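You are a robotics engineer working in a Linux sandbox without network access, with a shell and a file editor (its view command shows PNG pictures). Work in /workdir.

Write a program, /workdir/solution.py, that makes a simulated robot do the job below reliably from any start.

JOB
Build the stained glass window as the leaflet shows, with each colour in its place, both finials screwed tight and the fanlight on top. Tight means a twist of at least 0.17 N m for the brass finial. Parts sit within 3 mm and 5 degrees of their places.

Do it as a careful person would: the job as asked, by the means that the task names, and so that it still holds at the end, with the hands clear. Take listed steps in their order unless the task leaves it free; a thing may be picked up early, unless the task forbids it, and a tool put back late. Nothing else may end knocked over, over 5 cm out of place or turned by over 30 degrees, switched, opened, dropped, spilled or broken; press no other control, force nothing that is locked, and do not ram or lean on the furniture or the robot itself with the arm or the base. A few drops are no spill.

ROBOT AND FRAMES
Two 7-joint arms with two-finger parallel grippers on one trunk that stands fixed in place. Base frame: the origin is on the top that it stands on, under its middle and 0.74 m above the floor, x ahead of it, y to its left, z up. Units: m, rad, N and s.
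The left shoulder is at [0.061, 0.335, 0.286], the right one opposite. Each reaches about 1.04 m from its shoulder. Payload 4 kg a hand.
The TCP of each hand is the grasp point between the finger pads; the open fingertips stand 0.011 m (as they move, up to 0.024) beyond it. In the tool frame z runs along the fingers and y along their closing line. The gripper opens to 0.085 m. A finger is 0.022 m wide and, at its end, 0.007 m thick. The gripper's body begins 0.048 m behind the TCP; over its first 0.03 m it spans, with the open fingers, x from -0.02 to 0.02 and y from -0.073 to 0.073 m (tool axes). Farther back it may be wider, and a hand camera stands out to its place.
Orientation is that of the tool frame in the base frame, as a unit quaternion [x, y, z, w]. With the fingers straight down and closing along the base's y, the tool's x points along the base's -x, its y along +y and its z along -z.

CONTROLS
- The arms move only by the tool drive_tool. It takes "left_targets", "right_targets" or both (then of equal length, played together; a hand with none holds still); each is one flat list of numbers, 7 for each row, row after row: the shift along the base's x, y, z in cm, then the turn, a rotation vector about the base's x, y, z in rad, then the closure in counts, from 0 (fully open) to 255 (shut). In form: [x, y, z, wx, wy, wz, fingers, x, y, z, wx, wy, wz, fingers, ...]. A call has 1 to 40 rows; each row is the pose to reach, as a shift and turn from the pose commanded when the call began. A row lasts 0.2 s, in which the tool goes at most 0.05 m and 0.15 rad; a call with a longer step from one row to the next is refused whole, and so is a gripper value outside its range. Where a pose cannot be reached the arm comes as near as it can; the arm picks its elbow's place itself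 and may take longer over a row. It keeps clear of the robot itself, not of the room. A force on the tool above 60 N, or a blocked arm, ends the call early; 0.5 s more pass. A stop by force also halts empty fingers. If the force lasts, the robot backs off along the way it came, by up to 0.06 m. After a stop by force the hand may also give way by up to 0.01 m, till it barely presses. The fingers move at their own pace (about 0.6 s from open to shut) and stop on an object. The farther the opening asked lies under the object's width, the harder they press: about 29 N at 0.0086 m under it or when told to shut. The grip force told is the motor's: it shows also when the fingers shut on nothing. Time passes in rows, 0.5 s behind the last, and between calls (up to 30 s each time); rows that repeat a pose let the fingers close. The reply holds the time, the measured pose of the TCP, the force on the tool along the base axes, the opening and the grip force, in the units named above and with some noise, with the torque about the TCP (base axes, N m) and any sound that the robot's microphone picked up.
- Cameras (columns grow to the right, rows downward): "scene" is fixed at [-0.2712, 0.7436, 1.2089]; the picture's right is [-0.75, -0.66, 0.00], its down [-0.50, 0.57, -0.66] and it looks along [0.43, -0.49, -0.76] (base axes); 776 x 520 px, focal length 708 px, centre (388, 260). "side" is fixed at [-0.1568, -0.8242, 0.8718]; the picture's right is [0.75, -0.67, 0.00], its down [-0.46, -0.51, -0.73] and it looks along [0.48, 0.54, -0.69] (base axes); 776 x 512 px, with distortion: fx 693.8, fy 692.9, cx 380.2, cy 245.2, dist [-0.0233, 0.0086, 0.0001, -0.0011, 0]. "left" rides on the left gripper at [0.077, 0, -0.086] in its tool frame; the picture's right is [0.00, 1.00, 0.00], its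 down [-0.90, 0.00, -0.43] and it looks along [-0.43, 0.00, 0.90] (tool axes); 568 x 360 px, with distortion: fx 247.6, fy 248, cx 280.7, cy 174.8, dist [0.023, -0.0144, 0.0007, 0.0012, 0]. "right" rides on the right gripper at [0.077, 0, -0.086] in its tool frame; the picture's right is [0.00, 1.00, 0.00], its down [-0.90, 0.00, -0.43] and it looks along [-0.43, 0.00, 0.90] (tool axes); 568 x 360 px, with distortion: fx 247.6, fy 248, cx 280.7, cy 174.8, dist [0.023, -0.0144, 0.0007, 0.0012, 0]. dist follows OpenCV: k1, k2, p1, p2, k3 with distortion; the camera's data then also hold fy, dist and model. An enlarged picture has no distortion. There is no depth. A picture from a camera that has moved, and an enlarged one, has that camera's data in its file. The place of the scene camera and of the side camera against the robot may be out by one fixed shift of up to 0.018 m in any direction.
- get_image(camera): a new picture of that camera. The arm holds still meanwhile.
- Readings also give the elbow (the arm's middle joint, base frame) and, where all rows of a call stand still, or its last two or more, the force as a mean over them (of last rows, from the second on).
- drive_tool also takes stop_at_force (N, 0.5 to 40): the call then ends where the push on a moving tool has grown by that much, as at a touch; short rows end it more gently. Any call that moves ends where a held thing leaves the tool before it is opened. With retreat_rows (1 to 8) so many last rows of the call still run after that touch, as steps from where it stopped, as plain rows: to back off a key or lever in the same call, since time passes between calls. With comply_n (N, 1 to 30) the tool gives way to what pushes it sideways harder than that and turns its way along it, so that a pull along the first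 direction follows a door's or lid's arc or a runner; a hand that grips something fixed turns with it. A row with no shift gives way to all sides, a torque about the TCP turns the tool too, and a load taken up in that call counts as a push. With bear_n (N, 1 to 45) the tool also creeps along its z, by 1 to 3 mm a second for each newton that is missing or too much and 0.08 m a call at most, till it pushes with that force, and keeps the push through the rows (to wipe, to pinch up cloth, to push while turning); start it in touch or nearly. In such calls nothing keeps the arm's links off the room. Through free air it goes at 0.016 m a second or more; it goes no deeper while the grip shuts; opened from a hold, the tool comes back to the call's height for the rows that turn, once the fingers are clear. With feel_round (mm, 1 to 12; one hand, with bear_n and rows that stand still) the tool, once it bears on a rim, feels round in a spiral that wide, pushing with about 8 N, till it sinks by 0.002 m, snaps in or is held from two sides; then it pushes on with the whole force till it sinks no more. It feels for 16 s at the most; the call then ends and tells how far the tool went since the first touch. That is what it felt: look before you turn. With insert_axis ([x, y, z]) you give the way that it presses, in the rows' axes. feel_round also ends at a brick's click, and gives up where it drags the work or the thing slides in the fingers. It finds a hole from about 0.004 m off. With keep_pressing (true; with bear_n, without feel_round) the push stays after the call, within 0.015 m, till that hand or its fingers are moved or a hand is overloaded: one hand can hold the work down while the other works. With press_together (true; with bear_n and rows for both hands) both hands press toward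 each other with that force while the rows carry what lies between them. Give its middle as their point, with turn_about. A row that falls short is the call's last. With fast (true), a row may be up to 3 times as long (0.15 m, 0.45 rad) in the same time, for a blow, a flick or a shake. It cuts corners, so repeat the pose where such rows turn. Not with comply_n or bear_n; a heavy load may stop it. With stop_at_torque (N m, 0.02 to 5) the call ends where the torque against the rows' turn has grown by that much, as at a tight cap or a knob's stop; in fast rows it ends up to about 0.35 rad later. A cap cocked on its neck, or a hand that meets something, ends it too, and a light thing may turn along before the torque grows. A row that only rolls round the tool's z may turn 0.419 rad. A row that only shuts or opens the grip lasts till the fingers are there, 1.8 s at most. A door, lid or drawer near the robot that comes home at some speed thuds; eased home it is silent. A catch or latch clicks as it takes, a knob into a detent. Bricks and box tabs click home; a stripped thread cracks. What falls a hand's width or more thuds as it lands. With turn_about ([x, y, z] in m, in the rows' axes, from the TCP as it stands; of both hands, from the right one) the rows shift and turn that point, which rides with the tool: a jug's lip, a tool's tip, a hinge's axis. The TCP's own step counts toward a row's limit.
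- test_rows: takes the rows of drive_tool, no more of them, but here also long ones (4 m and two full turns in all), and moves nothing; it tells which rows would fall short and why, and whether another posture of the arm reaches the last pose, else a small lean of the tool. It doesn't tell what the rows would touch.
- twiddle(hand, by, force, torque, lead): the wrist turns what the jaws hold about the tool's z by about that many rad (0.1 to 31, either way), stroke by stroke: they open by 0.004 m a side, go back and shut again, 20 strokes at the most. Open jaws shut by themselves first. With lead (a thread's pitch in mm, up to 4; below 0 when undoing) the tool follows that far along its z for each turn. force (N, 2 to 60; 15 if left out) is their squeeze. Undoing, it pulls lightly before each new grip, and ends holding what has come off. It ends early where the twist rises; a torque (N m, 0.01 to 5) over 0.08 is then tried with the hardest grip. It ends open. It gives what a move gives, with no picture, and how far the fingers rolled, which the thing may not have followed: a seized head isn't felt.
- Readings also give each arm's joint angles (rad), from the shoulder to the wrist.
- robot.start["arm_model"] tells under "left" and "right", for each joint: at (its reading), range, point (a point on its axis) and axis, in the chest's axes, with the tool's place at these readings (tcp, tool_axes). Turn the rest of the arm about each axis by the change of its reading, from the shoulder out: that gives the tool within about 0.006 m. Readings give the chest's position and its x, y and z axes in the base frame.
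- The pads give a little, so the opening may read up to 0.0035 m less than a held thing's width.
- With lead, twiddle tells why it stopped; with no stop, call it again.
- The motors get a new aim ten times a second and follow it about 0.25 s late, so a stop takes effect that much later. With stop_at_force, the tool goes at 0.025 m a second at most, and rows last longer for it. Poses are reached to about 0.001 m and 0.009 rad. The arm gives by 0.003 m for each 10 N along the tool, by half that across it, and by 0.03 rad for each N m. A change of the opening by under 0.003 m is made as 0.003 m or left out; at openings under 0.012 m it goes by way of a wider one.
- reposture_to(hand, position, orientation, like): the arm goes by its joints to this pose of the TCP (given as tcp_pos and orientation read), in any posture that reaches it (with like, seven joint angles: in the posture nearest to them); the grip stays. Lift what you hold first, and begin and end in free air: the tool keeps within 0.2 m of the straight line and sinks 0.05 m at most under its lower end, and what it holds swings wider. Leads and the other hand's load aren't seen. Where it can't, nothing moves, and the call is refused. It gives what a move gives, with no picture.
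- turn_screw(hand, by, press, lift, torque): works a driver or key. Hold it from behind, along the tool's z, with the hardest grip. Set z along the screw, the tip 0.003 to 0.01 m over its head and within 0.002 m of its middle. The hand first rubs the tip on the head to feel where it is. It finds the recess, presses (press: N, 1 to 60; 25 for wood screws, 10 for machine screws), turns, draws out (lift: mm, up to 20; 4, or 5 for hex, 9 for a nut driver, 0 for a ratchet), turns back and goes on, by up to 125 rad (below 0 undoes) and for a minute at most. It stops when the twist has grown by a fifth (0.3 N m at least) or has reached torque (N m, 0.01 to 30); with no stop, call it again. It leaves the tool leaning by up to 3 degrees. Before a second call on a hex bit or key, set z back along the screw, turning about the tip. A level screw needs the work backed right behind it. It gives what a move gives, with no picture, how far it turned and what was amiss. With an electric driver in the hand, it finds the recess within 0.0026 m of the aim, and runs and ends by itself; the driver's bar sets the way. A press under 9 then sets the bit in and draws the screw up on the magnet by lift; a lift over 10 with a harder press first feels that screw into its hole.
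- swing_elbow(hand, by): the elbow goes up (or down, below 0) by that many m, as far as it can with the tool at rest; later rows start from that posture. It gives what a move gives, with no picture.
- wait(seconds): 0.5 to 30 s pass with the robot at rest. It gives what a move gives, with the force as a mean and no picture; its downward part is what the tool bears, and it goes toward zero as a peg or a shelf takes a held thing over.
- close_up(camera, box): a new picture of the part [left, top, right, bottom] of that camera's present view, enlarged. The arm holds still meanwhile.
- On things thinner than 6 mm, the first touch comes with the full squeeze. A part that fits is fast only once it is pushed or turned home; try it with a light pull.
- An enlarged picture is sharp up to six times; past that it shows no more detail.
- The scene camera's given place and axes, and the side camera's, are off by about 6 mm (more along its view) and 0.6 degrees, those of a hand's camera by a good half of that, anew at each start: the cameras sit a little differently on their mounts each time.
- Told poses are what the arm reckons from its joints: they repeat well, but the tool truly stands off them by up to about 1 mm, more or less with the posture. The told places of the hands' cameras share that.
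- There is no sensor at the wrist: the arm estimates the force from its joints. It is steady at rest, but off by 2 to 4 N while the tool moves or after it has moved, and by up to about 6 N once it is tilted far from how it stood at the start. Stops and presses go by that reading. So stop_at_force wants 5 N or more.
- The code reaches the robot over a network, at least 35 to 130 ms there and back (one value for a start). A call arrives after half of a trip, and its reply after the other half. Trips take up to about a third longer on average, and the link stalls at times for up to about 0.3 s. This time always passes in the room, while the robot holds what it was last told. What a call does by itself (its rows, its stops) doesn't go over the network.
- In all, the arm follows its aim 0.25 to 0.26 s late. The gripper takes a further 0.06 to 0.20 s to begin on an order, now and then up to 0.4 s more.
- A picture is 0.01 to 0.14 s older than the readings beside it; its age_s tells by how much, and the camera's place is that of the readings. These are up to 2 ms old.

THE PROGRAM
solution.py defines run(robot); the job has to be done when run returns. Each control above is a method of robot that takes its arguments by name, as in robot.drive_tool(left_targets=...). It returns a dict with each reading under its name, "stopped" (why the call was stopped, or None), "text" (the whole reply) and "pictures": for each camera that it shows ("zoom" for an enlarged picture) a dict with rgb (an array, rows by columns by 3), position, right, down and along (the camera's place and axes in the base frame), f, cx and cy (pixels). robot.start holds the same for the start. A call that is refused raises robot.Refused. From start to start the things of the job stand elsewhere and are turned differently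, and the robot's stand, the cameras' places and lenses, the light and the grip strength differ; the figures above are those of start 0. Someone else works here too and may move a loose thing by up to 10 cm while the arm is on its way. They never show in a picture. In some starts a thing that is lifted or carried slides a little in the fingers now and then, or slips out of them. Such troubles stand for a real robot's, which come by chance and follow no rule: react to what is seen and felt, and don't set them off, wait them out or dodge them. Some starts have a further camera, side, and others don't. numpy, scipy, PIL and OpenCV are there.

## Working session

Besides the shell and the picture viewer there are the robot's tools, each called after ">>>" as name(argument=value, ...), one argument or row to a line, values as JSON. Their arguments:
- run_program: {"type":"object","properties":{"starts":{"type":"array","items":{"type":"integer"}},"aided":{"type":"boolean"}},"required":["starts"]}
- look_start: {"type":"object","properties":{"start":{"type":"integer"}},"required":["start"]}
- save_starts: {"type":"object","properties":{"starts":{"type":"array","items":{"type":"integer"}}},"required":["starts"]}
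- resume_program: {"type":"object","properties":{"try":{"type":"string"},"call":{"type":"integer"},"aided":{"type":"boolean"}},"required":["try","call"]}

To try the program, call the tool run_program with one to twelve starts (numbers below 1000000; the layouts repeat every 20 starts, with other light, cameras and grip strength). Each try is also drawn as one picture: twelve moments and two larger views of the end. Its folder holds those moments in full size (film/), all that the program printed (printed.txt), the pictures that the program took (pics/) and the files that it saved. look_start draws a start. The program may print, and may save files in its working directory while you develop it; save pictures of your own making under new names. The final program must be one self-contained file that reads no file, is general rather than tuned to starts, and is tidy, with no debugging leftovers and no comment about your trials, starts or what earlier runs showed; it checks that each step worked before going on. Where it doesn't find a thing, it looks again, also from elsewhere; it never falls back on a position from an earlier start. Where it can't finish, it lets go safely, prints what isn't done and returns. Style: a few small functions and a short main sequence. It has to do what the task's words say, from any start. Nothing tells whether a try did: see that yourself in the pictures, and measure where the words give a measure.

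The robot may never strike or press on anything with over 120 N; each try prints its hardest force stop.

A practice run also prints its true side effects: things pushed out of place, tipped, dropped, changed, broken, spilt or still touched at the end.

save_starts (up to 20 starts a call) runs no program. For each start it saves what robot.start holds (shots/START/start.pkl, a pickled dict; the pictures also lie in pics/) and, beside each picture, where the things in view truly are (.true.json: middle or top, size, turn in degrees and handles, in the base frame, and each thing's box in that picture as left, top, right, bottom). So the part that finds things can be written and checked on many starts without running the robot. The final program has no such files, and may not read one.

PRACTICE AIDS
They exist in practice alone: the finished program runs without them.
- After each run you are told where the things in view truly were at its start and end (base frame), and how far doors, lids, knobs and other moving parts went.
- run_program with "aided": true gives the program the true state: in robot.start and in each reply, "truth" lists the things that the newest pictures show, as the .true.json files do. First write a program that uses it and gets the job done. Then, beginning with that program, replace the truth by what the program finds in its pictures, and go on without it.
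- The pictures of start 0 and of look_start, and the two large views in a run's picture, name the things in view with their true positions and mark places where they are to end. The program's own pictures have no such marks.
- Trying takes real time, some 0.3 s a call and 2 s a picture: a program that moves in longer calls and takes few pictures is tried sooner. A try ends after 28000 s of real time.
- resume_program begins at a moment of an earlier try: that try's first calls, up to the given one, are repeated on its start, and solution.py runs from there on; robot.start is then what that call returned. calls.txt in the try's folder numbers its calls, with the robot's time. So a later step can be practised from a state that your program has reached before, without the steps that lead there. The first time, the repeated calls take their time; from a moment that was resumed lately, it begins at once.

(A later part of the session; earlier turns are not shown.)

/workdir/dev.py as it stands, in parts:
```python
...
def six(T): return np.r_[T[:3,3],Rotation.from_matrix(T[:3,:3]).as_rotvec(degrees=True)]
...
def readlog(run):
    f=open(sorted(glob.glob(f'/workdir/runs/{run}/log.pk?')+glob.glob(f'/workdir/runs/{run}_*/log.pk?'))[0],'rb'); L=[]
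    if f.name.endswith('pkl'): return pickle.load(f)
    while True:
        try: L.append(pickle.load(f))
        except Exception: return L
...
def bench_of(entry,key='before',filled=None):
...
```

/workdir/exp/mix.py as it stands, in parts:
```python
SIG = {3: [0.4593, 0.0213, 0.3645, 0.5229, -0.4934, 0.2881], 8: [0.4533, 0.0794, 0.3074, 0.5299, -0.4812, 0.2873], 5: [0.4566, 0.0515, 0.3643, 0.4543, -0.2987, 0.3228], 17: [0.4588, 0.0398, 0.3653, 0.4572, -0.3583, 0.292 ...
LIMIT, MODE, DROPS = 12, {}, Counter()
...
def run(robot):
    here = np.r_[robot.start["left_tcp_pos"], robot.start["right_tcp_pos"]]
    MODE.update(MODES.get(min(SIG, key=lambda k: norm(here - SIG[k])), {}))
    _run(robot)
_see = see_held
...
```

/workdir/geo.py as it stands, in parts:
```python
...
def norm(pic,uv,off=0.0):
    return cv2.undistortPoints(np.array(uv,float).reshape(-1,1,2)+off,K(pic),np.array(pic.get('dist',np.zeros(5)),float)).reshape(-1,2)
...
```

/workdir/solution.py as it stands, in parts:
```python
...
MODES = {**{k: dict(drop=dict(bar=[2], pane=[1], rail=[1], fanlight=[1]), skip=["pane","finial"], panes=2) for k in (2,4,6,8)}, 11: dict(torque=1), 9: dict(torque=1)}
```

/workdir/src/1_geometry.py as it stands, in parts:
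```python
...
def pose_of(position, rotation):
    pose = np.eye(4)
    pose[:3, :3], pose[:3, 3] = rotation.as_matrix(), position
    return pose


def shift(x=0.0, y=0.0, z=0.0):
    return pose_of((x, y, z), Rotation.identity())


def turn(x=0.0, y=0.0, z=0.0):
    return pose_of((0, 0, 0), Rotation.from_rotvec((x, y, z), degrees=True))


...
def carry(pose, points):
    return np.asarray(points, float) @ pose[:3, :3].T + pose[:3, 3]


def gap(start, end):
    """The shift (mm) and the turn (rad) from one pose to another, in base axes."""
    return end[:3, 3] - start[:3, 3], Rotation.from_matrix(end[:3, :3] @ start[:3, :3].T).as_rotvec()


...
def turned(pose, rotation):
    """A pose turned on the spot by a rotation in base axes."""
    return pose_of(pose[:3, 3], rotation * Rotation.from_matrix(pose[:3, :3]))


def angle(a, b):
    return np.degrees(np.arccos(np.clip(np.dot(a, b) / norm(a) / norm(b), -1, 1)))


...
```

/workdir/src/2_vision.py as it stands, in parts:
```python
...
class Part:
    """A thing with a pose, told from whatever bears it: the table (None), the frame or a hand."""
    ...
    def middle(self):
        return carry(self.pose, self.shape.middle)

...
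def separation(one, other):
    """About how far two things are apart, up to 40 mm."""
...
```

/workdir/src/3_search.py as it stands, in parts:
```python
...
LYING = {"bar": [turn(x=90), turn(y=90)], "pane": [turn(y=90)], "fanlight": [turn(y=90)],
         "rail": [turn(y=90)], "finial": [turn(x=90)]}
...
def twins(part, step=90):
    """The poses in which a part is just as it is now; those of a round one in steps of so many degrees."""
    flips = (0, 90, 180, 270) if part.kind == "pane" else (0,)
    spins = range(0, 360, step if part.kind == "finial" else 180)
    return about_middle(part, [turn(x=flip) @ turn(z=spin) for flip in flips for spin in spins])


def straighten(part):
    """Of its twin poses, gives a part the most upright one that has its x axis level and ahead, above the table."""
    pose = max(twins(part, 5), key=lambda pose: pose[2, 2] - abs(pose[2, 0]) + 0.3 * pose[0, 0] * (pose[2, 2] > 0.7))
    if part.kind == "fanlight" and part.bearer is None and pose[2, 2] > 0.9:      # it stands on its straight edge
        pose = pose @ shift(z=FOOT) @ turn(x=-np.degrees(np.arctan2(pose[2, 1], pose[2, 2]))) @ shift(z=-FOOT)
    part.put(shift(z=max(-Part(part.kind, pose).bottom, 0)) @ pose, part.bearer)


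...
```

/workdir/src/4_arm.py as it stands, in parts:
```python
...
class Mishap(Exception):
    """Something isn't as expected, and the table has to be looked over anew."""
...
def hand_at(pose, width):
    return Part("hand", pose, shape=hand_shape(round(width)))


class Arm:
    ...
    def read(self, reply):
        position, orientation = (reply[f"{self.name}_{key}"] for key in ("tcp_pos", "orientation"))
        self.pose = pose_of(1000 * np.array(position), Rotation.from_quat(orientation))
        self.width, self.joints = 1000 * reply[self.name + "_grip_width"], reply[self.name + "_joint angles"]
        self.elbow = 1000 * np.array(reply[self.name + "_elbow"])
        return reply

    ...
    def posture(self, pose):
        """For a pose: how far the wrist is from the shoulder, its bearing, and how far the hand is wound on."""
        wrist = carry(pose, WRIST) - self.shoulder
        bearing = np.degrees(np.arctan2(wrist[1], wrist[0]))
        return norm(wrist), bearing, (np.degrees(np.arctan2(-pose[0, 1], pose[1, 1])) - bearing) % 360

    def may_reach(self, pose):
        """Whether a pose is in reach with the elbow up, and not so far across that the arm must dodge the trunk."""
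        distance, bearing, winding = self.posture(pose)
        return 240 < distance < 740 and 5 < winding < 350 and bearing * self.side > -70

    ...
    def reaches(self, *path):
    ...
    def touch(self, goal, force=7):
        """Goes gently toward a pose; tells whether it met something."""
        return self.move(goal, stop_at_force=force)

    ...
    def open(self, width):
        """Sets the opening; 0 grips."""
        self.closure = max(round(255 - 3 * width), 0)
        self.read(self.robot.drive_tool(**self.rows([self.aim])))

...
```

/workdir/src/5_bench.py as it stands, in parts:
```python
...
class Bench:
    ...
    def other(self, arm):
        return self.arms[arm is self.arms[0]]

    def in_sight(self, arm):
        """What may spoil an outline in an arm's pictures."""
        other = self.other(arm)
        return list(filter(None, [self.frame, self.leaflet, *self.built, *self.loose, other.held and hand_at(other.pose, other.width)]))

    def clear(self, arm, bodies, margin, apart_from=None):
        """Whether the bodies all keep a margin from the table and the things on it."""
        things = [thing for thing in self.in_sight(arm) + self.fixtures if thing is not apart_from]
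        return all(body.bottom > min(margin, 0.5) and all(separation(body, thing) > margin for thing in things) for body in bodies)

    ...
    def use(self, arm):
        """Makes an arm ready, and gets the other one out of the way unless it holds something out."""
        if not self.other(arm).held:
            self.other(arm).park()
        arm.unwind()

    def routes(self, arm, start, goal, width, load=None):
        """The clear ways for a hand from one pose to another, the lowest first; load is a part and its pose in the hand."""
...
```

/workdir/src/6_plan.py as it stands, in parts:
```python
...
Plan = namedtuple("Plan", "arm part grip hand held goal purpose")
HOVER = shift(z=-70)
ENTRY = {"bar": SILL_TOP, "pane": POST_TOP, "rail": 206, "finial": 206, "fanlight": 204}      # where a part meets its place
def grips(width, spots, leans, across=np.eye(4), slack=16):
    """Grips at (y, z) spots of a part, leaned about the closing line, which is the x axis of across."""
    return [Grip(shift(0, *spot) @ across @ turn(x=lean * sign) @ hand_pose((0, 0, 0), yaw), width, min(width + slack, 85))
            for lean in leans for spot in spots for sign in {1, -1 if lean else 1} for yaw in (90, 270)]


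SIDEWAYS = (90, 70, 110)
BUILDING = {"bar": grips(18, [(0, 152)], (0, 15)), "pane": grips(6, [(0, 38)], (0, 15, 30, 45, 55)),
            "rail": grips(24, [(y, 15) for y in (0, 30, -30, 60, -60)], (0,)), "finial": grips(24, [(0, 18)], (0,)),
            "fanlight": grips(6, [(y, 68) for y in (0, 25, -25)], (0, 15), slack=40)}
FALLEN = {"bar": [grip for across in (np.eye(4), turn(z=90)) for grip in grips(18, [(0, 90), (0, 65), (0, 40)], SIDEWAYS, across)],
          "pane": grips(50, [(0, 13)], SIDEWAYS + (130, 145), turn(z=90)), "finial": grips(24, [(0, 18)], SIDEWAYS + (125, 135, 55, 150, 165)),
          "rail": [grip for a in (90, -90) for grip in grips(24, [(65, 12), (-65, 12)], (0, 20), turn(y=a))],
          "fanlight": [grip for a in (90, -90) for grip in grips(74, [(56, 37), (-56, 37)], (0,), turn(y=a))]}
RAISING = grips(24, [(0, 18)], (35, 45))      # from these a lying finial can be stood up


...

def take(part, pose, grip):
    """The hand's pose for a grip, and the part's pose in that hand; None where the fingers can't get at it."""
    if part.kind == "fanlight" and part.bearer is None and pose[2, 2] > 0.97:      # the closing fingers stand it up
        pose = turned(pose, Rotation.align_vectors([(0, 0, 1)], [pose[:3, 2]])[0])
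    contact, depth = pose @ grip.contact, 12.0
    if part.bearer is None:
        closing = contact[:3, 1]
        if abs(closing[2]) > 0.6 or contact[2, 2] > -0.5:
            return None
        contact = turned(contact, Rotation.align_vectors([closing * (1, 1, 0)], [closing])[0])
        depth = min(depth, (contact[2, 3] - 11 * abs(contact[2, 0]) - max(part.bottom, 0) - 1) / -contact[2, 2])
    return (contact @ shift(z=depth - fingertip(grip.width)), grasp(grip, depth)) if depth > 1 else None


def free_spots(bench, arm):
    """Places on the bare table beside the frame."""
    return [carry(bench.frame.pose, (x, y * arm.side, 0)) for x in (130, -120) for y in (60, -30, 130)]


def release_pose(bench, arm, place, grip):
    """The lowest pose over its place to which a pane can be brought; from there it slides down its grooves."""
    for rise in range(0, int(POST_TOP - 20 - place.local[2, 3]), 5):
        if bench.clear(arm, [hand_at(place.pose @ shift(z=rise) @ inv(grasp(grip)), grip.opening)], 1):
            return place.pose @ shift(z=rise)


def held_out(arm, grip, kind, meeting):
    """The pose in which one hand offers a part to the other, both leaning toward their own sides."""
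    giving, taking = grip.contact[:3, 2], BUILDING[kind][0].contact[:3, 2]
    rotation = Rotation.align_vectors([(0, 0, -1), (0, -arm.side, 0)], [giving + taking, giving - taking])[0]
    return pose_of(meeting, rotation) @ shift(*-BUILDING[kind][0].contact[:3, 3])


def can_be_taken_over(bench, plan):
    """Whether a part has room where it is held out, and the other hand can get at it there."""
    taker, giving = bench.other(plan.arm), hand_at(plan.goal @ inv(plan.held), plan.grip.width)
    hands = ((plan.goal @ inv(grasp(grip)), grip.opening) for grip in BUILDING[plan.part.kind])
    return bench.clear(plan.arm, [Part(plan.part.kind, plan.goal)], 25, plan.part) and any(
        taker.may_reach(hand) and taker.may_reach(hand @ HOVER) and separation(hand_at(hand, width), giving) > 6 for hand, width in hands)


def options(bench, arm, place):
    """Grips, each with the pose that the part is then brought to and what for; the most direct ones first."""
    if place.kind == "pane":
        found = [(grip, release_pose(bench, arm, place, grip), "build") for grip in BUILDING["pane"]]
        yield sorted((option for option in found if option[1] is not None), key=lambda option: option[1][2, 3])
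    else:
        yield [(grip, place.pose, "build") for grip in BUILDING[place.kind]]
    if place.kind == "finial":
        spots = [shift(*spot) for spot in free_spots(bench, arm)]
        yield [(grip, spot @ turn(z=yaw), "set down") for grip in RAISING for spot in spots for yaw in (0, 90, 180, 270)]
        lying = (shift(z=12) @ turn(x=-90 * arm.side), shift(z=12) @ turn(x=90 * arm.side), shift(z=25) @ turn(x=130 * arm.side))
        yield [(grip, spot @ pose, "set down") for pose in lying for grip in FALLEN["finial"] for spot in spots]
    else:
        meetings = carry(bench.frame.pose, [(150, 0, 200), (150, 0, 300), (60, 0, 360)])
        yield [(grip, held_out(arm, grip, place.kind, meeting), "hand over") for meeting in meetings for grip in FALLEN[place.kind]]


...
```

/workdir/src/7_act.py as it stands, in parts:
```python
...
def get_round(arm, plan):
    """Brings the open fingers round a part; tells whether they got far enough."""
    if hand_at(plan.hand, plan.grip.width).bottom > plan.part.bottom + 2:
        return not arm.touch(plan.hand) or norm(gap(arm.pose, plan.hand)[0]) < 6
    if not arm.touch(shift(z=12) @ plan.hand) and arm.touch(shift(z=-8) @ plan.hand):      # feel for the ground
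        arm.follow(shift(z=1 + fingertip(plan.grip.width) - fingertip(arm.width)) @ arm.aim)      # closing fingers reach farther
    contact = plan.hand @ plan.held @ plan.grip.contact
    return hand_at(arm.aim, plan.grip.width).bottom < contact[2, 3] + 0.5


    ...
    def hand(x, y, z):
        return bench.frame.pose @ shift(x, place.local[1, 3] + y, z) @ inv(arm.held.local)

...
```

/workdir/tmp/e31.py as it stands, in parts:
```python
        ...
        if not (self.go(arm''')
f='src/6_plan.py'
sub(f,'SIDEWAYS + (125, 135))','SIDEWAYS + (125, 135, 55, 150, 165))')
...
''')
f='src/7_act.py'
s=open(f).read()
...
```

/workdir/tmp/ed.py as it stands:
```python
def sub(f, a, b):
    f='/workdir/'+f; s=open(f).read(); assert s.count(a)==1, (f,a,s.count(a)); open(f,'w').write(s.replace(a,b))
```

View /workdir/tmp/a.png

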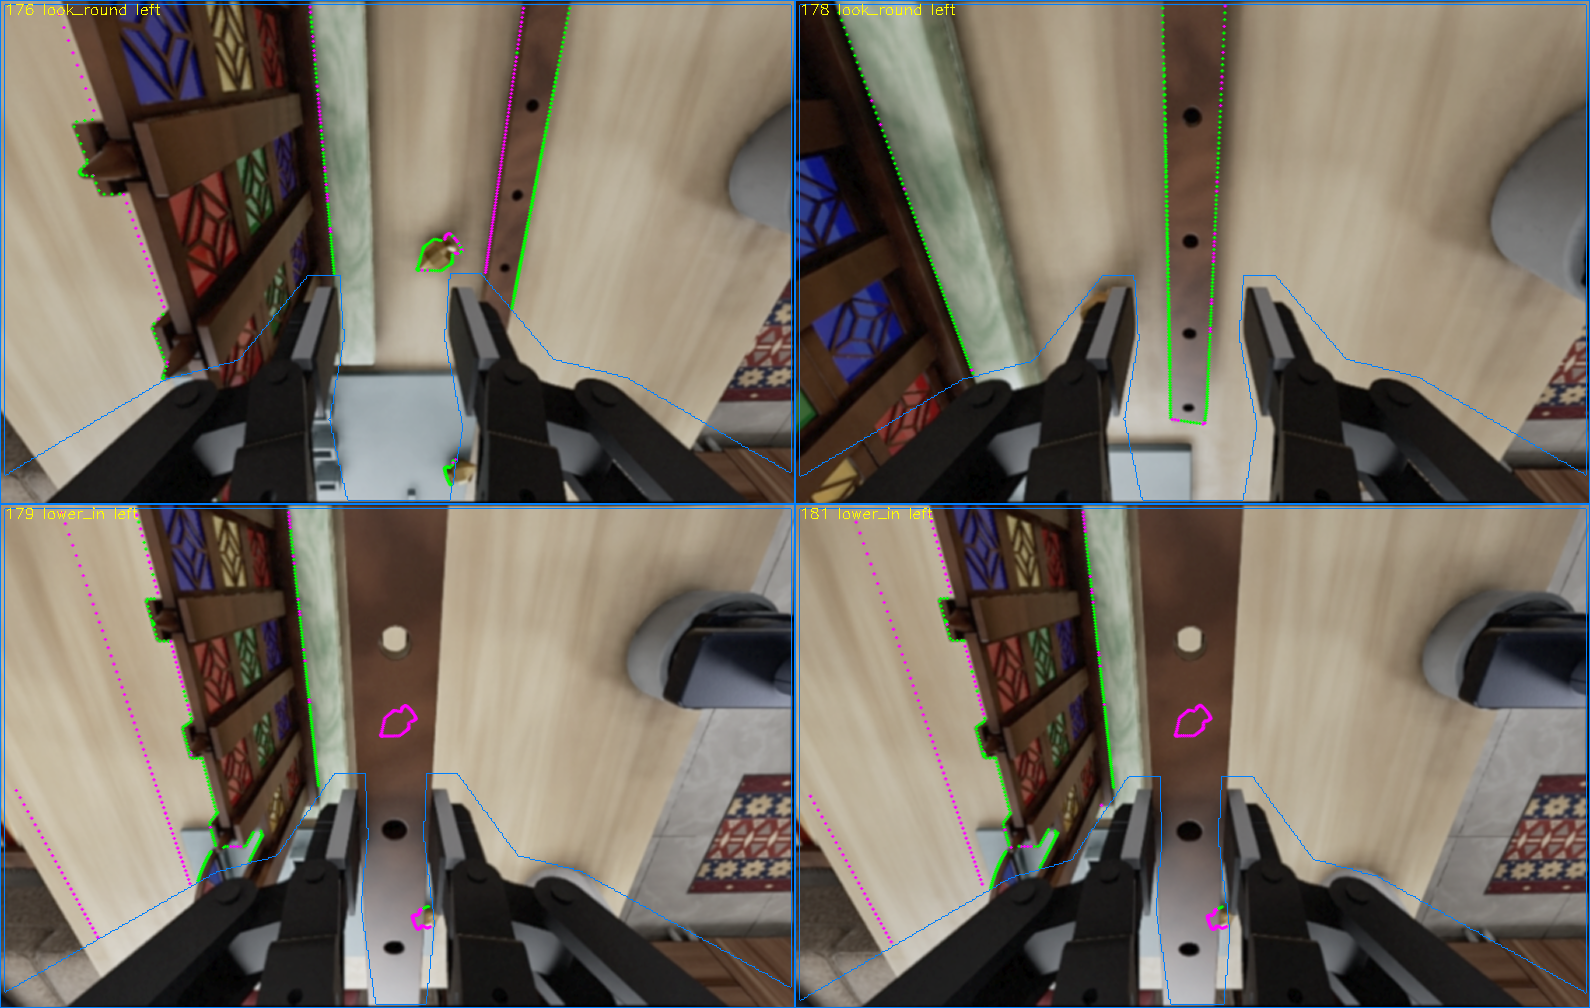

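```bash
cd /workdir && python3 - <<'EOF'
s=open('src/6_plan.py').read()
a=s.index('def options('); 
s=s[:a]+'''def to_build(bench, arm, place):
    """Grips that build a part in, each with the pose that the part is brought to."""
    if place.kind != "pane":
        return [(grip, place.pose, "build") for grip in BUILDING[place.kind]]
    found = [(grip, release_pose(bench, arm, place, grip), "build") for grip in BUILDING["pane"]]
    return sorted((option for option in found if option[1] is not None), key=lambda option: option[1][2, 3])


def to_raise(bench, arm, place):
    """Grips by which a lying finial is stood up, or any other lying part is offered to the other hand."""
    if place.kind == "finial":
        return [(grip, shift(*spot) @ turn(z=yaw), "set down")
                for grip in RAISING for spot in free_spots(bench, arm) for yaw in (0, 90, 180, 270)]
    meetings = carry(bench.frame.pose, [(150, 0, 200), (150, 0, 300), (60, 0, 360)])
    return [(grip, held_out(arm, grip, place.kind, meeting), "hand over") for meeting in meetings for grip in FALLEN[place.kind]]


def to_move(bench, arm, place):
    """Grips by which a part that lies badly is laid on a free spot."""
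    return [(grip, shift(*spot) @ turn(z=90 - 90 * arm.side) @ pose, "set down")
            for pose in LAID.get(place.kind, []) for grip in FALLEN[place.kind] for spot in free_spots(bench, arm)]


def plans(bench, place, parts):
    """The ways of bringing one of the parts nearer to a place, the most direct ones first."""
    arms = sorted((arm for arm in bench.arms if not arm.held), key=lambda arm: -arm.side * sum(part.middle[1] for part in parts))
    for tilts, options, arm in itertools.product(((0,), (20, -20)), (to_build, to_raise, to_move), arms):
        for (grip, goal, purpose), part in itertools.product(options(bench, arm, place), parts):
            taken = filter(None, (take(part, pose, grip, tilt) for pose in twins(part, 30) for tilt in tilts))
            yield from sorted((Plan(arm, part, grip, hand, held, goal, purpose) for hand, held in taken), key=effort)


def effort(plan):
    """A measure of how far a plan turns the hand, and how near it takes the wrist to its stops."""
    last = plan.goal @ inv(plan.held)
    return np.degrees(norm(gap(plan.hand, last)[1])) + sum(4 * max(abs(plan.arm.posture(pose)[2] - 175) - 100, 0) for pose in (plan.hand, last))


def feasible(bench, plan):
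    """Whether the hand has room and reach, both where it takes the part and where it brings it."""
    arm, part, last, width = plan.arm, plan.part, plan.goal @ inv(plan.held), plan.grip.opening
    if not all(map(arm.may_reach, (plan.hand, plan.hand @ HOVER, last))):
        return False
    taking = [hand_at(plan.hand @ shift(z=-back), width) for back in (0, 20, 45, 70)]
    if not bench.clear(arm, taking, 1.5, part) or separation(taking[0], part) < 1:
        return False
    if plan.purpose != "build" and not (bench.clear(arm, [hand_at(last, width), hand_at(last @ HOVER, width)], 15, part)
                                        and bench.clear(arm, [Part(part.kind, shift(z=5) @ plan.goal)], 25)):
        return False
    if plan.purpose == "hand over" and not can_be_taken_over(bench, plan):
        return False
    bench.use(arm)
    lifted, over = shift(z=40) @ plan.hand, shift(z=max(ENTRY[part.kind] - plan.goal[2, 3], 0) * (plan.purpose == "build") + 30) @ last
    coming = next(bench.routes(arm, arm.aim, plan.hand @ HOVER, width), None)
    going = coming and next(bench.routes(arm, lifted, over, plan.grip.width, None if part.bearer else (part, plan.held)), None)
    return bool(going) and arm.reaches(*coming, plan.hand, lifted, *going, last, last @ shift(z=-40))


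def first_plan(bench, place, parts):
    """The best feasible plan; one that comes at a part as two failed ones did is used only if there is no other."""
    for worn in (False, True):
        for plan in plans(bench, place, parts):
            alike = [old for old in bench.tried if norm(gap(old.hand, plan.hand)[0]) < 15 and angle(old.hand[:3, 2], plan.hand[:3, 2]) < 8]
            if (len(alike) > 1) == worn and feasible(bench, plan):
                return plan
    raise Mishap(f"no {place} is found within reach")
'''
open('src/6_plan.py','w').write(s)
EOF
PYTHONPATH=tmp python3 - <<'EOF'
from ed import sub
sub('src/6_plan.py','''    """Whether a part has room where it is held out, and the other hand can get at it there."""''','''    """Whether the other hand can get at a part where it is held out."""''')
sub('src/6_plan.py','''    return bench.clear(plan.arm, [Part(plan.part.kind, plan.goal)], 25, plan.part) and any(
        taker.may_reach(hand) and taker.may_reach(hand @ HOVER) and separation(hand_at(hand, width), giving) > 6 for hand, width in hands)
''','''    return any(taker.may_reach(hand) and taker.may_reach(hand @ HOVER) and separation(hand_at(hand, width), giving) > 6 for hand, width in hands)
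''')
sub('src/6_plan.py','''[(0, 90), (0, 65), (0, 40)], SIDEWAYS, across)''','''[(0, z) for z in (90, 65, 40, 125, 155)], SIDEWAYS, across)''')
sub('src/6_plan.py','''RAISING = grips(24, [(0, 18)], (35, 45))      # from these a lying finial can be stood up
''','''RAISING = grips(24, [(0, 18)], (45, 35, 55))      # from these a lying finial can be stood up
LAID = {"finial": [shift(z=12) @ turn(x=-90), shift(z=12) @ turn(x=90), shift(z=25) @ turn(x=130)],
        "bar": [shift(y=-90 * way, z=9) @ turn(x=-90 * way) for way in (-1, 1)]}
''')
sub('src/6_plan.py','''def take(part, pose, grip):
    """The hand's pose for a grip, and the part's pose in that hand; None where the fingers can't get at it."""''','''def take(part, pose, grip, tilt):
    """The hand's pose for a grip, and the part's pose in that hand; None where the fingers can't get at it.

    On the table the fingers close along a line with the given tilt, and turn the part square to it.
    """''')
sub('src/6_plan.py','''        contact = turned(contact, Rotation.align_vectors([closing * (1, 1, 0)], [closing])[0])
        depth = min(depth, (contact[2, 3] - 11 * abs(contact[2, 0]) - max(part.bottom, 0) - 1) / -contact[2, 2])
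''','''        contact = turned(contact, Rotation.align_vectors([closing * (1, 1, 0)], [closing])[0]) @ turn(x=tilt)
        room = contact[2, 3] - np.abs(contact[2, :2]) @ (11, grip.width / 2 + 10) - part.bottom - 1
        depth = min(depth, room / -contact[2, 2])
''')
sub('src/7_act.py','''    if hand_at(plan.hand, plan.grip.width).bottom > plan.part.bottom + 2:
        return not arm.touch(plan.hand) or norm(gap(arm.pose, plan.hand)[0]) < 6
    if not arm.touch(shift(z=12) @ plan.hand) and arm.touch(shift(z=-8) @ plan.hand):      # feel for the ground
''','''    def gets_to(goal):      # one stop alone can be a jolt in the force reading
        return any(not arm.touch(goal) or norm(gap(arm.pose, goal)[0]) < 6 for _ in range(2))

    if hand_at(plan.hand, plan.grip.width).bottom > plan.part.bottom + 2:
        return gets_to(plan.hand)
    if gets_to(shift(z=12) @ plan.hand) and arm.touch(shift(z=-8) @ plan.hand):      # feel for the ground
''')
EOF
cat > tmp/t32.py <<'EOF'
from dev import *
import time,sys
for spec in sys.argv[1:]:
    run,kind=spec.split(':')
    L=readlog(run)
    seen=[]
    for i,e in enumerate(L):
        if e['tag']!='sweep' or 'after' not in e: continue
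        b=bench_of(L[i],'after')
        for a in b.arms: a.pose=a.aim=a.rest
        parts=[p for p in b.loose if p.kind==kind and (p.pose[2,2]<.5 or kind=='rail' and p.middle[1]<150)][:1]
        if not parts or any(norm(parts[0].middle-m)<20 for m in seen): continue
        seen.append(parts[0].middle)
        for p in parts: straighten(p)
        place=[p for p in b.open_places if p.kind==kind][-1]; t=time.time()
        print(run,i,kind,parts[0].middle,parts[0].pose[:3,2],parts[0].pose[:3,1])
        try: plan=first_plan(b,place,parts)
        except Mishap as m: print('   ',m,round(time.time()-t,1)); continue
        print('   ',plan.arm.name,plan.purpose,plan.hand[:3,3],plan.hand[:3,2],'closing',plan.hand[:3,1],six(plan.goal),round(time.time()-t,1))
        if plan.purpose=='hand over':
            a=plan.arm; a.pose=a.aim=plan.goal@inv(plan.held); a.width=plan.grip.width; a.held=plan.part; plan.part.bearer=a; plan.part.local=plan.held
        elif plan.purpose=='set down': plan.part.local=plan.goal
        else: continue
        p2=first_plan(b,place,[plan.part])
        print('      then',p2.arm.name,p2.purpose,p2.hand[:3,3],p2.hand[:3,2],six(p2.goal),round(time.time()-t,1))
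EOF
./py tmp/t32.py 024_start2:bar 024_start4:fanlight 024_start8:rail 024_start29:finial 023_start2:pane 023_start6:pane 023_start8:rail 024_start4:pane 021_start11:finial 021_start5:finial
```

```text
Traceback (most recent call last):
  File "/workdir/tmp/t32.py", line 9, in <module>
    b=bench_of(L[i],'after')
  File "/workdir/dev.py", line 69, in bench_of
    b.frame.local=S[0][1]; b.leaflet=Part('leaflet',S[1][1])
                                                    ~^^^
IndexError: list index out of range
```

```bash
cd /workdir && sed -i "s/if e\['tag'\]!='sweep' or 'after' not in e: continue/if e['tag']!='sweep' or len(e.get('after',[]))<3: continue/" tmp/t32.py && ./py tmp/t32.py 024_start2:bar 024_start4:fanlight 024_start8:rail 024_start29:finial 023_start2:pane 023_start6:pane 023_start8:rail 024_start4:pane 021_start11:finial 021_start5:finial
```

```text
024_start2 68 bar [426.57  31.16  34.41] [ 0.98  0.06 -0.19] [-0.06  1.    0.01]
    no bar is found within reach 11.7
024_start4 227 fanlight [322.53  35.6   20.04] [ 0.94 -0.03  0.35] [0.02 1.   0.02]
    left hand over [312.42  91.64  30.62] [ 0.34  0.01 -0.94] closing [ 0.94 -0.04  0.34] [541.54  75.91 152.53  35.18 -35.18  84.92] 0.4
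      then right build [541.54  19.39 209.06] [ 0.    0.71 -0.71] [391.57  24.74 194.64  -0.02   0.01   1.18] 0.5
024_start8 136 rail [313.75  38.04  12.3 ] [0.02 0.   1.  ] [-0.06  1.    0.  ]
    left build [306.67  67.67  30.11] [ 0.34  0.02 -0.94] closing [-0.94 -0.05 -0.34] [390.93  26.53 179.96   0.05  -0.01  -0.85] 0.3
024_start29 143 finial [299.3  619.7  413.46] [-0.94  0.   -0.34] [ 0.34 -0.   -0.94]
    left set down [286.91 619.73 423.74] [ 0.82 -0.   -0.57] closing [0. 1. 0.] [510.02  79.68  -0.06   0.     0.     0.  ] 0.3
      then left build [510.02  79.68  28.91] [ 0.  0. -1.] [380.07 144.52 194.03   0.     0.04   0.07] 0.4
023_start2 157 pane [258.54 -56.79   4.32] [-0.05 -1.    0.03] [ 1.   -0.05  0.02]
    right hand over [270.27 -57.38  20.68] [ 0.02 -0.   -1.  ] closing [-0.05 -1.    0.  ] [543.07  -5.67 173.4  -35.18 -35.18 -84.92] 0.4
      then left build [543.07  29.64 208.71] [-0.   -0.71 -0.71] [397.72 119.13 130.16   0.    -0.05  -2.78] 0.5
023_start6 190 pane [302.58  11.6    3.23] [1.   0.06 0.  ] [-0.06  1.    0.  ]
    left hand over [290.54  10.92  20.54] [ 0.  0. -1.] closing [-0.06  1.    0.  ] [532.27  47.33 173.74  35.18 -35.18  84.92] 0.4
      then right build [532.27  12.02 209.05] [-0.    0.71 -0.71] [382.38 111.3  130.5   -0.01  -0.04  -0.04] 0.6
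023_start8 172 rail [268.56  38.68  12.78] [-0.99  0.13 -0.  ] [ 0.13  0.99 -0.  ]
    left hand over [277.58 108.28  26.54] [-0.04 -0.34 -0.94] closing [-0.99  0.13  0.  ] [540.7   34.86 189.36  39.15 -27.41  66.18] 0.2
      then right build [540.7   16.5  207.72] [-0.    0.71 -0.71] [390.71  26.51 179.99   0.01   0.01  -0.86] 0.3
021_start11 138 finial [298.51 619.87 411.83] [-0.82  0.   -0.57] [ 0.57  0.   -0.82]
    left set down [290.25 623.04 425.33] [ 0.6  -0.2  -0.78] closing [-0.31 -0.95  0.  ] [516.72  82.07  12.07 -90.     0.     0.  ] 0.4
      then left set down [516.72 112.79  24.79] [-0.   -0.71 -0.71] [517.64  -7.92   0.02   0.     0.   180.  ] 0.8
021_start11 162 finial [265.97 286.9   19.9 ] [-0.8  0.  -0.6] [-0.6 -0.   0.8]
    left set down [269.   286.9   32.77] [-0.14 -0.   -0.99] closing [-0.  1. -0.] [515.58  81.71  25.28 130.     0.     0.  ] 3.6
      then left set down [515.58  58.39  25.07] [ 0.    0.64 -0.77] [514.85 151.71  12.32 -90.     0.     0.  ] 4.2
021_start5 156 finial [508.83 -58.77  12.91] [-0. -1.  0.] [0. 0. 1.]
    right set down [508.78 -69.76  25.63] [ 0.    0.7  -0.71] closing [ 1. -0.  0.] [510.09  50.52   0.21   0.     0.     0.  ] 0.3
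      then left build [510.09  50.52  29.18] [ 0.  0. -1.] [380.39 145.93 194.22   0.02  -0.02  -0.22] 0.5
```

```bash
cd /workdir && cat > tmp/why.py <<'EOF'
# why.py RUN idx key kind: reasons why plans are rejected
import sys
from dev import *
run,i,key,kind=sys.argv[1:5]
L=readlog(run); e=L[int(i)]; b=bench_of(e,key)
for a in b.arms: a.pose=a.aim=a.rest
parts=[p for p in b.loose if p.kind==kind and (kind not in('pane','bar') or p.pose[2,2]<.9)]
place=[p for p in b.open_places if p.kind==kind][-1]; part=parts[0]; straighten(part); print(part,six(part.pose),part.bottom)
def w(arm,hs,skip=part): return min((round(separation(h,t)),t.kind) for t in b.in_sight(arm)+b.fixtures if t is not skip for h in hs)
C=Counter()
for plan in plans(b,place,[part]):
    arm,hand,width=plan.arm,plan.hand,plan.grip.opening; last=plan.goal@inv(plan.held)
    taking=[hand_at(hand@shift(z=-back),width) for back in (0,20,45,70)]
    r=[arm.may_reach(p) for p in (hand,hand@HOVER,last)]
    if not all(r): why='reach %s'%[int(x) for x in r]
    elif not b.clear(arm,taking,1.5,part): why='taking %s'%(w(arm,taking)[1] if taking[0].bottom>.5 else 'table')
    elif separation(taking[0],part)<1: why='part'
    elif plan.purpose!='build' and not b.clear(arm,[hand_at(last,width),hand_at(last@HOVER,width)],15,part): why='goal hand %s'%(w(arm,[hand_at(last,width)])[1] if hand_at(last,width).bottom>.5 else 'table')
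    elif plan.purpose!='build' and not b.clear(arm,[Part(kind,shift(z=5)@plan.goal)],25): why='goal load %s'%w(arm,[Part(kind,shift(z=5)@plan.goal)],None)[1]
    elif plan.purpose=='hand over' and not can_be_taken_over(b,plan): why='taker'
    else: why='OK' if feasible(b,plan) else 'route'
    C[arm.name,plan.purpose,why]+=1
for k in sorted(C): print(k,C[k])
EOF
./py tmp/why.py 024_start2 68 after bar
```

```text
bar [335.14  25.13  51.71  -3.04 100.66   2.98] 10.57045852107376
('left', 'hand over', 'taker') 72
('left', 'hand over', 'taking bar') 300
('left', 'hand over', 'taking frame') 24
('left', 'hand over', 'taking slab') 120
('left', 'set down', 'goal hand table') 119
('left', 'set down', 'reach [1, 1, 0]') 1197
('left', 'set down', 'taking bar') 516
('left', 'set down', 'taking frame') 38
('left', 'set down', 'taking slab') 194
('right', 'hand over', 'reach [1, 0, 1]') 36
('right', 'hand over', 'taker') 60
('right', 'hand over', 'taking bar') 300
('right', 'hand over', 'taking frame') 24
('right', 'hand over', 'taking slab') 96
('right', 'set down', 'goal hand table') 98
('right', 'set down', 'reach [1, 0, 0]') 92
('right', 'set down', 'reach [1, 0, 1]') 52
('right', 'set down', 'reach [1, 1, 0]') 1126
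('right', 'set down', 'taking bar') 494
('right', 'set down', 'taking frame') 40
('right', 'set down', 'taking slab') 162
```

```bash
cd /workdir && PYTHONPATH=tmp python3 - <<'EOF'
from ed import sub
sub('src/6_plan.py','''[shift(y=-90 * way, z=9) @ turn(x=-90 * way) for way in (-1, 1)]}''','''[shift(y=-90 * way, z=9) @ turn(x=-90 * way) @ turn(z=roll) for way in (-1, 1) for roll in (0, 90)]}''')
EOF
./py tmp/t32.py 024_start2:bar; cat > tmp/t33.py <<'EOF'
# random fallen poses: share with a complete chain of plans
from dev import *
import time,sys
rng=np.random.default_rng(int(sys.argv[2]) if len(sys.argv)>2 else 0)
L=readlog('024_start29')
kind=sys.argv[1]
idx={'bar':next(i for i,e in enumerate(L) if e['tag']=='lower_in')+6,'pane':60,'finial':111,'fanlight':111,'rail':103}[kind]
e=next(e for e in L[idx:] if e['tag']=='look_round')
ok=0;N=int(sys.argv[3]) if len(sys.argv)>3 else 25
for n in range(N):
    b=bench_of(e,'before')
    for a in b.arms: a.pose=a.aim=a.rest
    part=next(p for p in b.loose if p.kind==kind)
    while True:
        rest=rng.choice(LYING[kind]+([turn(x=130)] if kind=='finial' else [np.eye(4)] if kind=='rail' else []))
        part.local=shift(rng.uniform(200,540),rng.uniform(-300,100) if kind=='pane' else rng.uniform(-130,300),0)@turn(z=rng.uniform(0,360))@rest@shift(*-part.shape.middle)
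        part.local=shift(z=-part.bottom)@part.local
        if b.clear(b.arms[0],[Part(kind,shift(z=1)@part.pose)],0.5,part): break
    straighten(part); start=(part.middle.round(),part.pose[:3,2].copy())
    place=[p for p in b.open_places if p.kind==kind][-1]; t=time.time(); chain=[]
    for _ in range(5):
        try: plan=first_plan(b,place,[part])
        except Mishap: chain.append('NONE'); break
        chain.append(plan.arm.name[0]+':'+plan.purpose+('~' if abs(plan.hand[2,1])>.2 and not part.bearer else '')); b.tried.append(plan)
        if plan.purpose=='build': ok+=1; break
        if plan.purpose=='hand over':
            a=plan.arm; a.pose=a.aim=plan.goal@inv(plan.held); a.width=plan.grip.width; a.held=part; part.bearer=a; part.local=plan.held
        else: part.local=plan.goal; straighten(part)
    if 'NONE' in chain or len(chain)>3: print(*start,chain,round(time.time()-t,1))
print(kind,ok,'of',N)
EOF
(./py tmp/t33.py bar; ./py tmp/t33.py rail; ./py tmp/t33.py fanlight) > tmp/o1.txt 2>&1 & (./py tmp/t33.py pane;  ./py tmp/t33.py finial) > tmp/o2.txt 2>&1; wait; cat tmp/o1.txt tmp/o2.txt
```

```text
024_start2 68 bar [426.57  31.16  34.41] [ 0.98  0.06 -0.19] [-0.06  1.    0.01]
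    no bar is found within reach 22.8
bar 25 of 25
rail 25 of 25
[206. 220.   3.] [ 0.85 -0.52  0.  ] ['NONE'] 0.1
[242. 158.   3.] [-0.6 -0.8  0. ] ['NONE'] 0.1
[251. 288.   3.] [ 0.77 -0.64  0.  ] ['NONE'] 0.1
fanlight 22 of 25
[ 492. -287.    3.] [-0.13 -0.99  0.  ] ['NONE'] 1.1
pane 24 of 25
[302.  52.  13.] [ 0.14 -0.75 -0.64] ['NONE'] 19.1
[302. 159.  13.] [ 0.73 -0.24 -0.64] ['l:set down', 'l:set down', 'l:set down', 'l:set down', 'r:build'] 6.7
[520.  27.  13.] [ 0.47 -0.6  -0.64] ['l:set down', 'l:set down', 'l:set down', 'r:build'] 3.5
[515.  59.  13.] [-0.22 -0.74 -0.64] ['l:set down', 'l:set down', 'l:set down', 'r:build'] 3.5
[450. 176.  12.] [-0.41 -0.91  0.  ] ['NONE'] 13.7
[473. 267.  13.] [ 0.76  0.08 -0.64] ['l:set down', 'l:set down', 'l:set down', 'l:set down', 'r:build'] 6.8
[449. 134.  13.] [ 0.14 -0.75 -0.64] ['NONE'] 20.4
[205. 196.  13.] [-0.06  0.76 -0.64] ['l:set down', 'l:set down', 'l:set down', 'l:set down', 'r:build'] 7.7
finial 22 of 25
```

```bash
cd /workdir && ./py tmp/why.py 024_start2 68 after bar | grep "left"; cat > tmp/t34.py <<'EOF'
from dev import *
L=readlog('024_start29'); e=next(e for e in L[111:] if e['tag']=='look_round')
for kind,pos,up in (('fanlight',(242,158),(-.6,-.8,0)),('finial',(302,52),(.14,-.75,-.64)),('finial',(450,176),(-.41,-.91,0))):
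    b=bench_of(e,'before')
    for a in b.arms: a.pose=a.aim=a.rest
    part=next(p for p in b.loose if p.kind==kind)
    R=Rotation.align_vectors([up,(0,0,1)],[(0,0,1),(1,0,0)],weights=[1e3,1])[0]
    part.local=pose_of((*pos,0),R)@shift(*-part.shape.middle); part.local=shift(z=-part.bottom)@part.local; straighten(part)
    place=[p for p in b.open_places if p.kind==kind][-1]
    def w(arm,hs,skip=part): return min((round(separation(h,t)),t.kind) for t in b.in_sight(arm)+b.fixtures if t is not skip for h in hs)
    C=Counter()
    for plan in plans(b,place,[part]):
        arm,hand,width=plan.arm,plan.hand,plan.grip.opening; last=plan.goal@inv(plan.held)
        taking=[hand_at(hand@shift(z=-back),width) for back in (0,20,45,70)]
        r=[arm.may_reach(p) for p in (hand,hand@HOVER,last)]
        if not all(r): why='reach %s'%[int(x) for x in r]
        elif not b.clear(arm,taking,1.5,part): why='taking %s'%(w(arm,taking)[1] if taking[0].bottom>.5 else 'table')
        elif separation(taking[0],part)<1: why='part'
        else: why='later'
        C[arm.name,plan.purpose,why]+=1
    print(kind,pos,[(k,C[k]) for k in sorted(C) if k[0]=='left'])
EOF
./py tmp/t34.py
```

```text
('left', 'hand over', 'taker') 72
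('left', 'hand over', 'taking bar') 300
('left', 'hand over', 'taking frame') 24
('left', 'hand over', 'taking slab') 120
('left', 'set down', 'goal hand fanlight') 12
('left', 'set down', 'goal hand finial') 18
('left', 'set down', 'goal hand leaflet') 1
('left', 'set down', 'goal hand table') 202
('left', 'set down', 'goal load bar') 53
('left', 'set down', 'goal load finial') 36
('left', 'set down', 'reach [1, 1, 0]') 1817
('left', 'set down', 'taking bar') 1363
('left', 'set down', 'taking frame') 102
('left', 'set down', 'taking slab') 524
fanlight (242, 158) [(('left', 'hand over', 'reach [0, 0, 1]'), 18), (('left', 'hand over', 'taking rail'), 6)]
finial (302, 52) [(('left', 'set down', 'reach [0, 0, 0]'), 191), (('left', 'set down', 'reach [0, 0, 1]'), 565), (('left', 'set down', 'reach [0, 1, 0]'), 6), (('left', 'set down', 'reach [0, 1, 1]'), 30), (('left', 'set down', 'reach [1, 0, 0]'), 91), (('left', 'set down', 'reach [1, 0, 1]'), 377), (('left', 'set down', 'reach [1, 1, 0]'), 492), (('left', 'set down', 'taking bar'), 114), (('left', 'set down', 'taking frame'), 125), (('left', 'set down', 'taking rail'), 963), (('left', 'set down', 'taking slab'), 551), (('left', 'set down', 'taking table'), 23)]
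finial (450, 176) [(('left', 'set down', 'reach [1, 1, 0]'), 664), (('left', 'set down', 'taking bar'), 192), (('left', 'set down', 'taking fanlight'), 379), (('left', 'set down', 'taking frame'), 87), (('left', 'set down', 'taking pane'), 38), (('left', 'set down', 'taking rail'), 513), (('left', 'set down', 'taking slab'), 525), (('left', 'set down', 'taking table'), 38)]
```

```bash
cd /workdir && PYTHONPATH=tmp python3 - <<'EOF'
from ed import sub
sub('src/6_plan.py','for x in (130, -120) for y in (60, -30, 130)]','for x in (130, -120, 195) for y in (60, -30, 130)]')
sub('src/6_plan.py','grips(74, [(56, 37), (-56, 37)], (0,), turn(y=a))','grips(74, [(56, 37), (-56, 37)], (0, 25), turn(y=a))')
sub('exp/mix.py','''    MODE.update(MODES.get(min(SIG, key=lambda k: norm(here - SIG[k])), {}))
''','''    MODE.update(next((MODES[k] for k in SIG if k in MODES and norm(here - SIG[k]) < 0.002), MODES.get("*", {})))
''')
EOF
./py tmp/t32.py 024_start2:bar; ./py tmp/t33.py fanlight; ./mk '{"*": dict(torque=1)}'
```

```text
024_start2 68 bar [426.57  31.16  34.41] [ 0.98  0.06 -0.19] [-0.06  1.    0.01]
    left set down [489.69  35.32  36.62] [-0.19 -0.01 -0.98] closing [ 0.06 -1.    0.  ] [590.81 170.15   9.31  69.28 -69.28  69.28] 2.6
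      then left hand over [590.81  80.15  24.73] [-0. -0. -1.] [543.01 129.67  92.78  35.18 -35.18  84.92] 2.8
[206. 220.   3.] [ 0.85 -0.52  0.  ] ['NONE'] 0.2
[242. 158.   3.] [-0.6 -0.8  0. ] ['NONE'] 0.3
[251. 288.   3.] [ 0.77 -0.64  0.  ] ['NONE'] 0.2
fanlight 22 of 25
```

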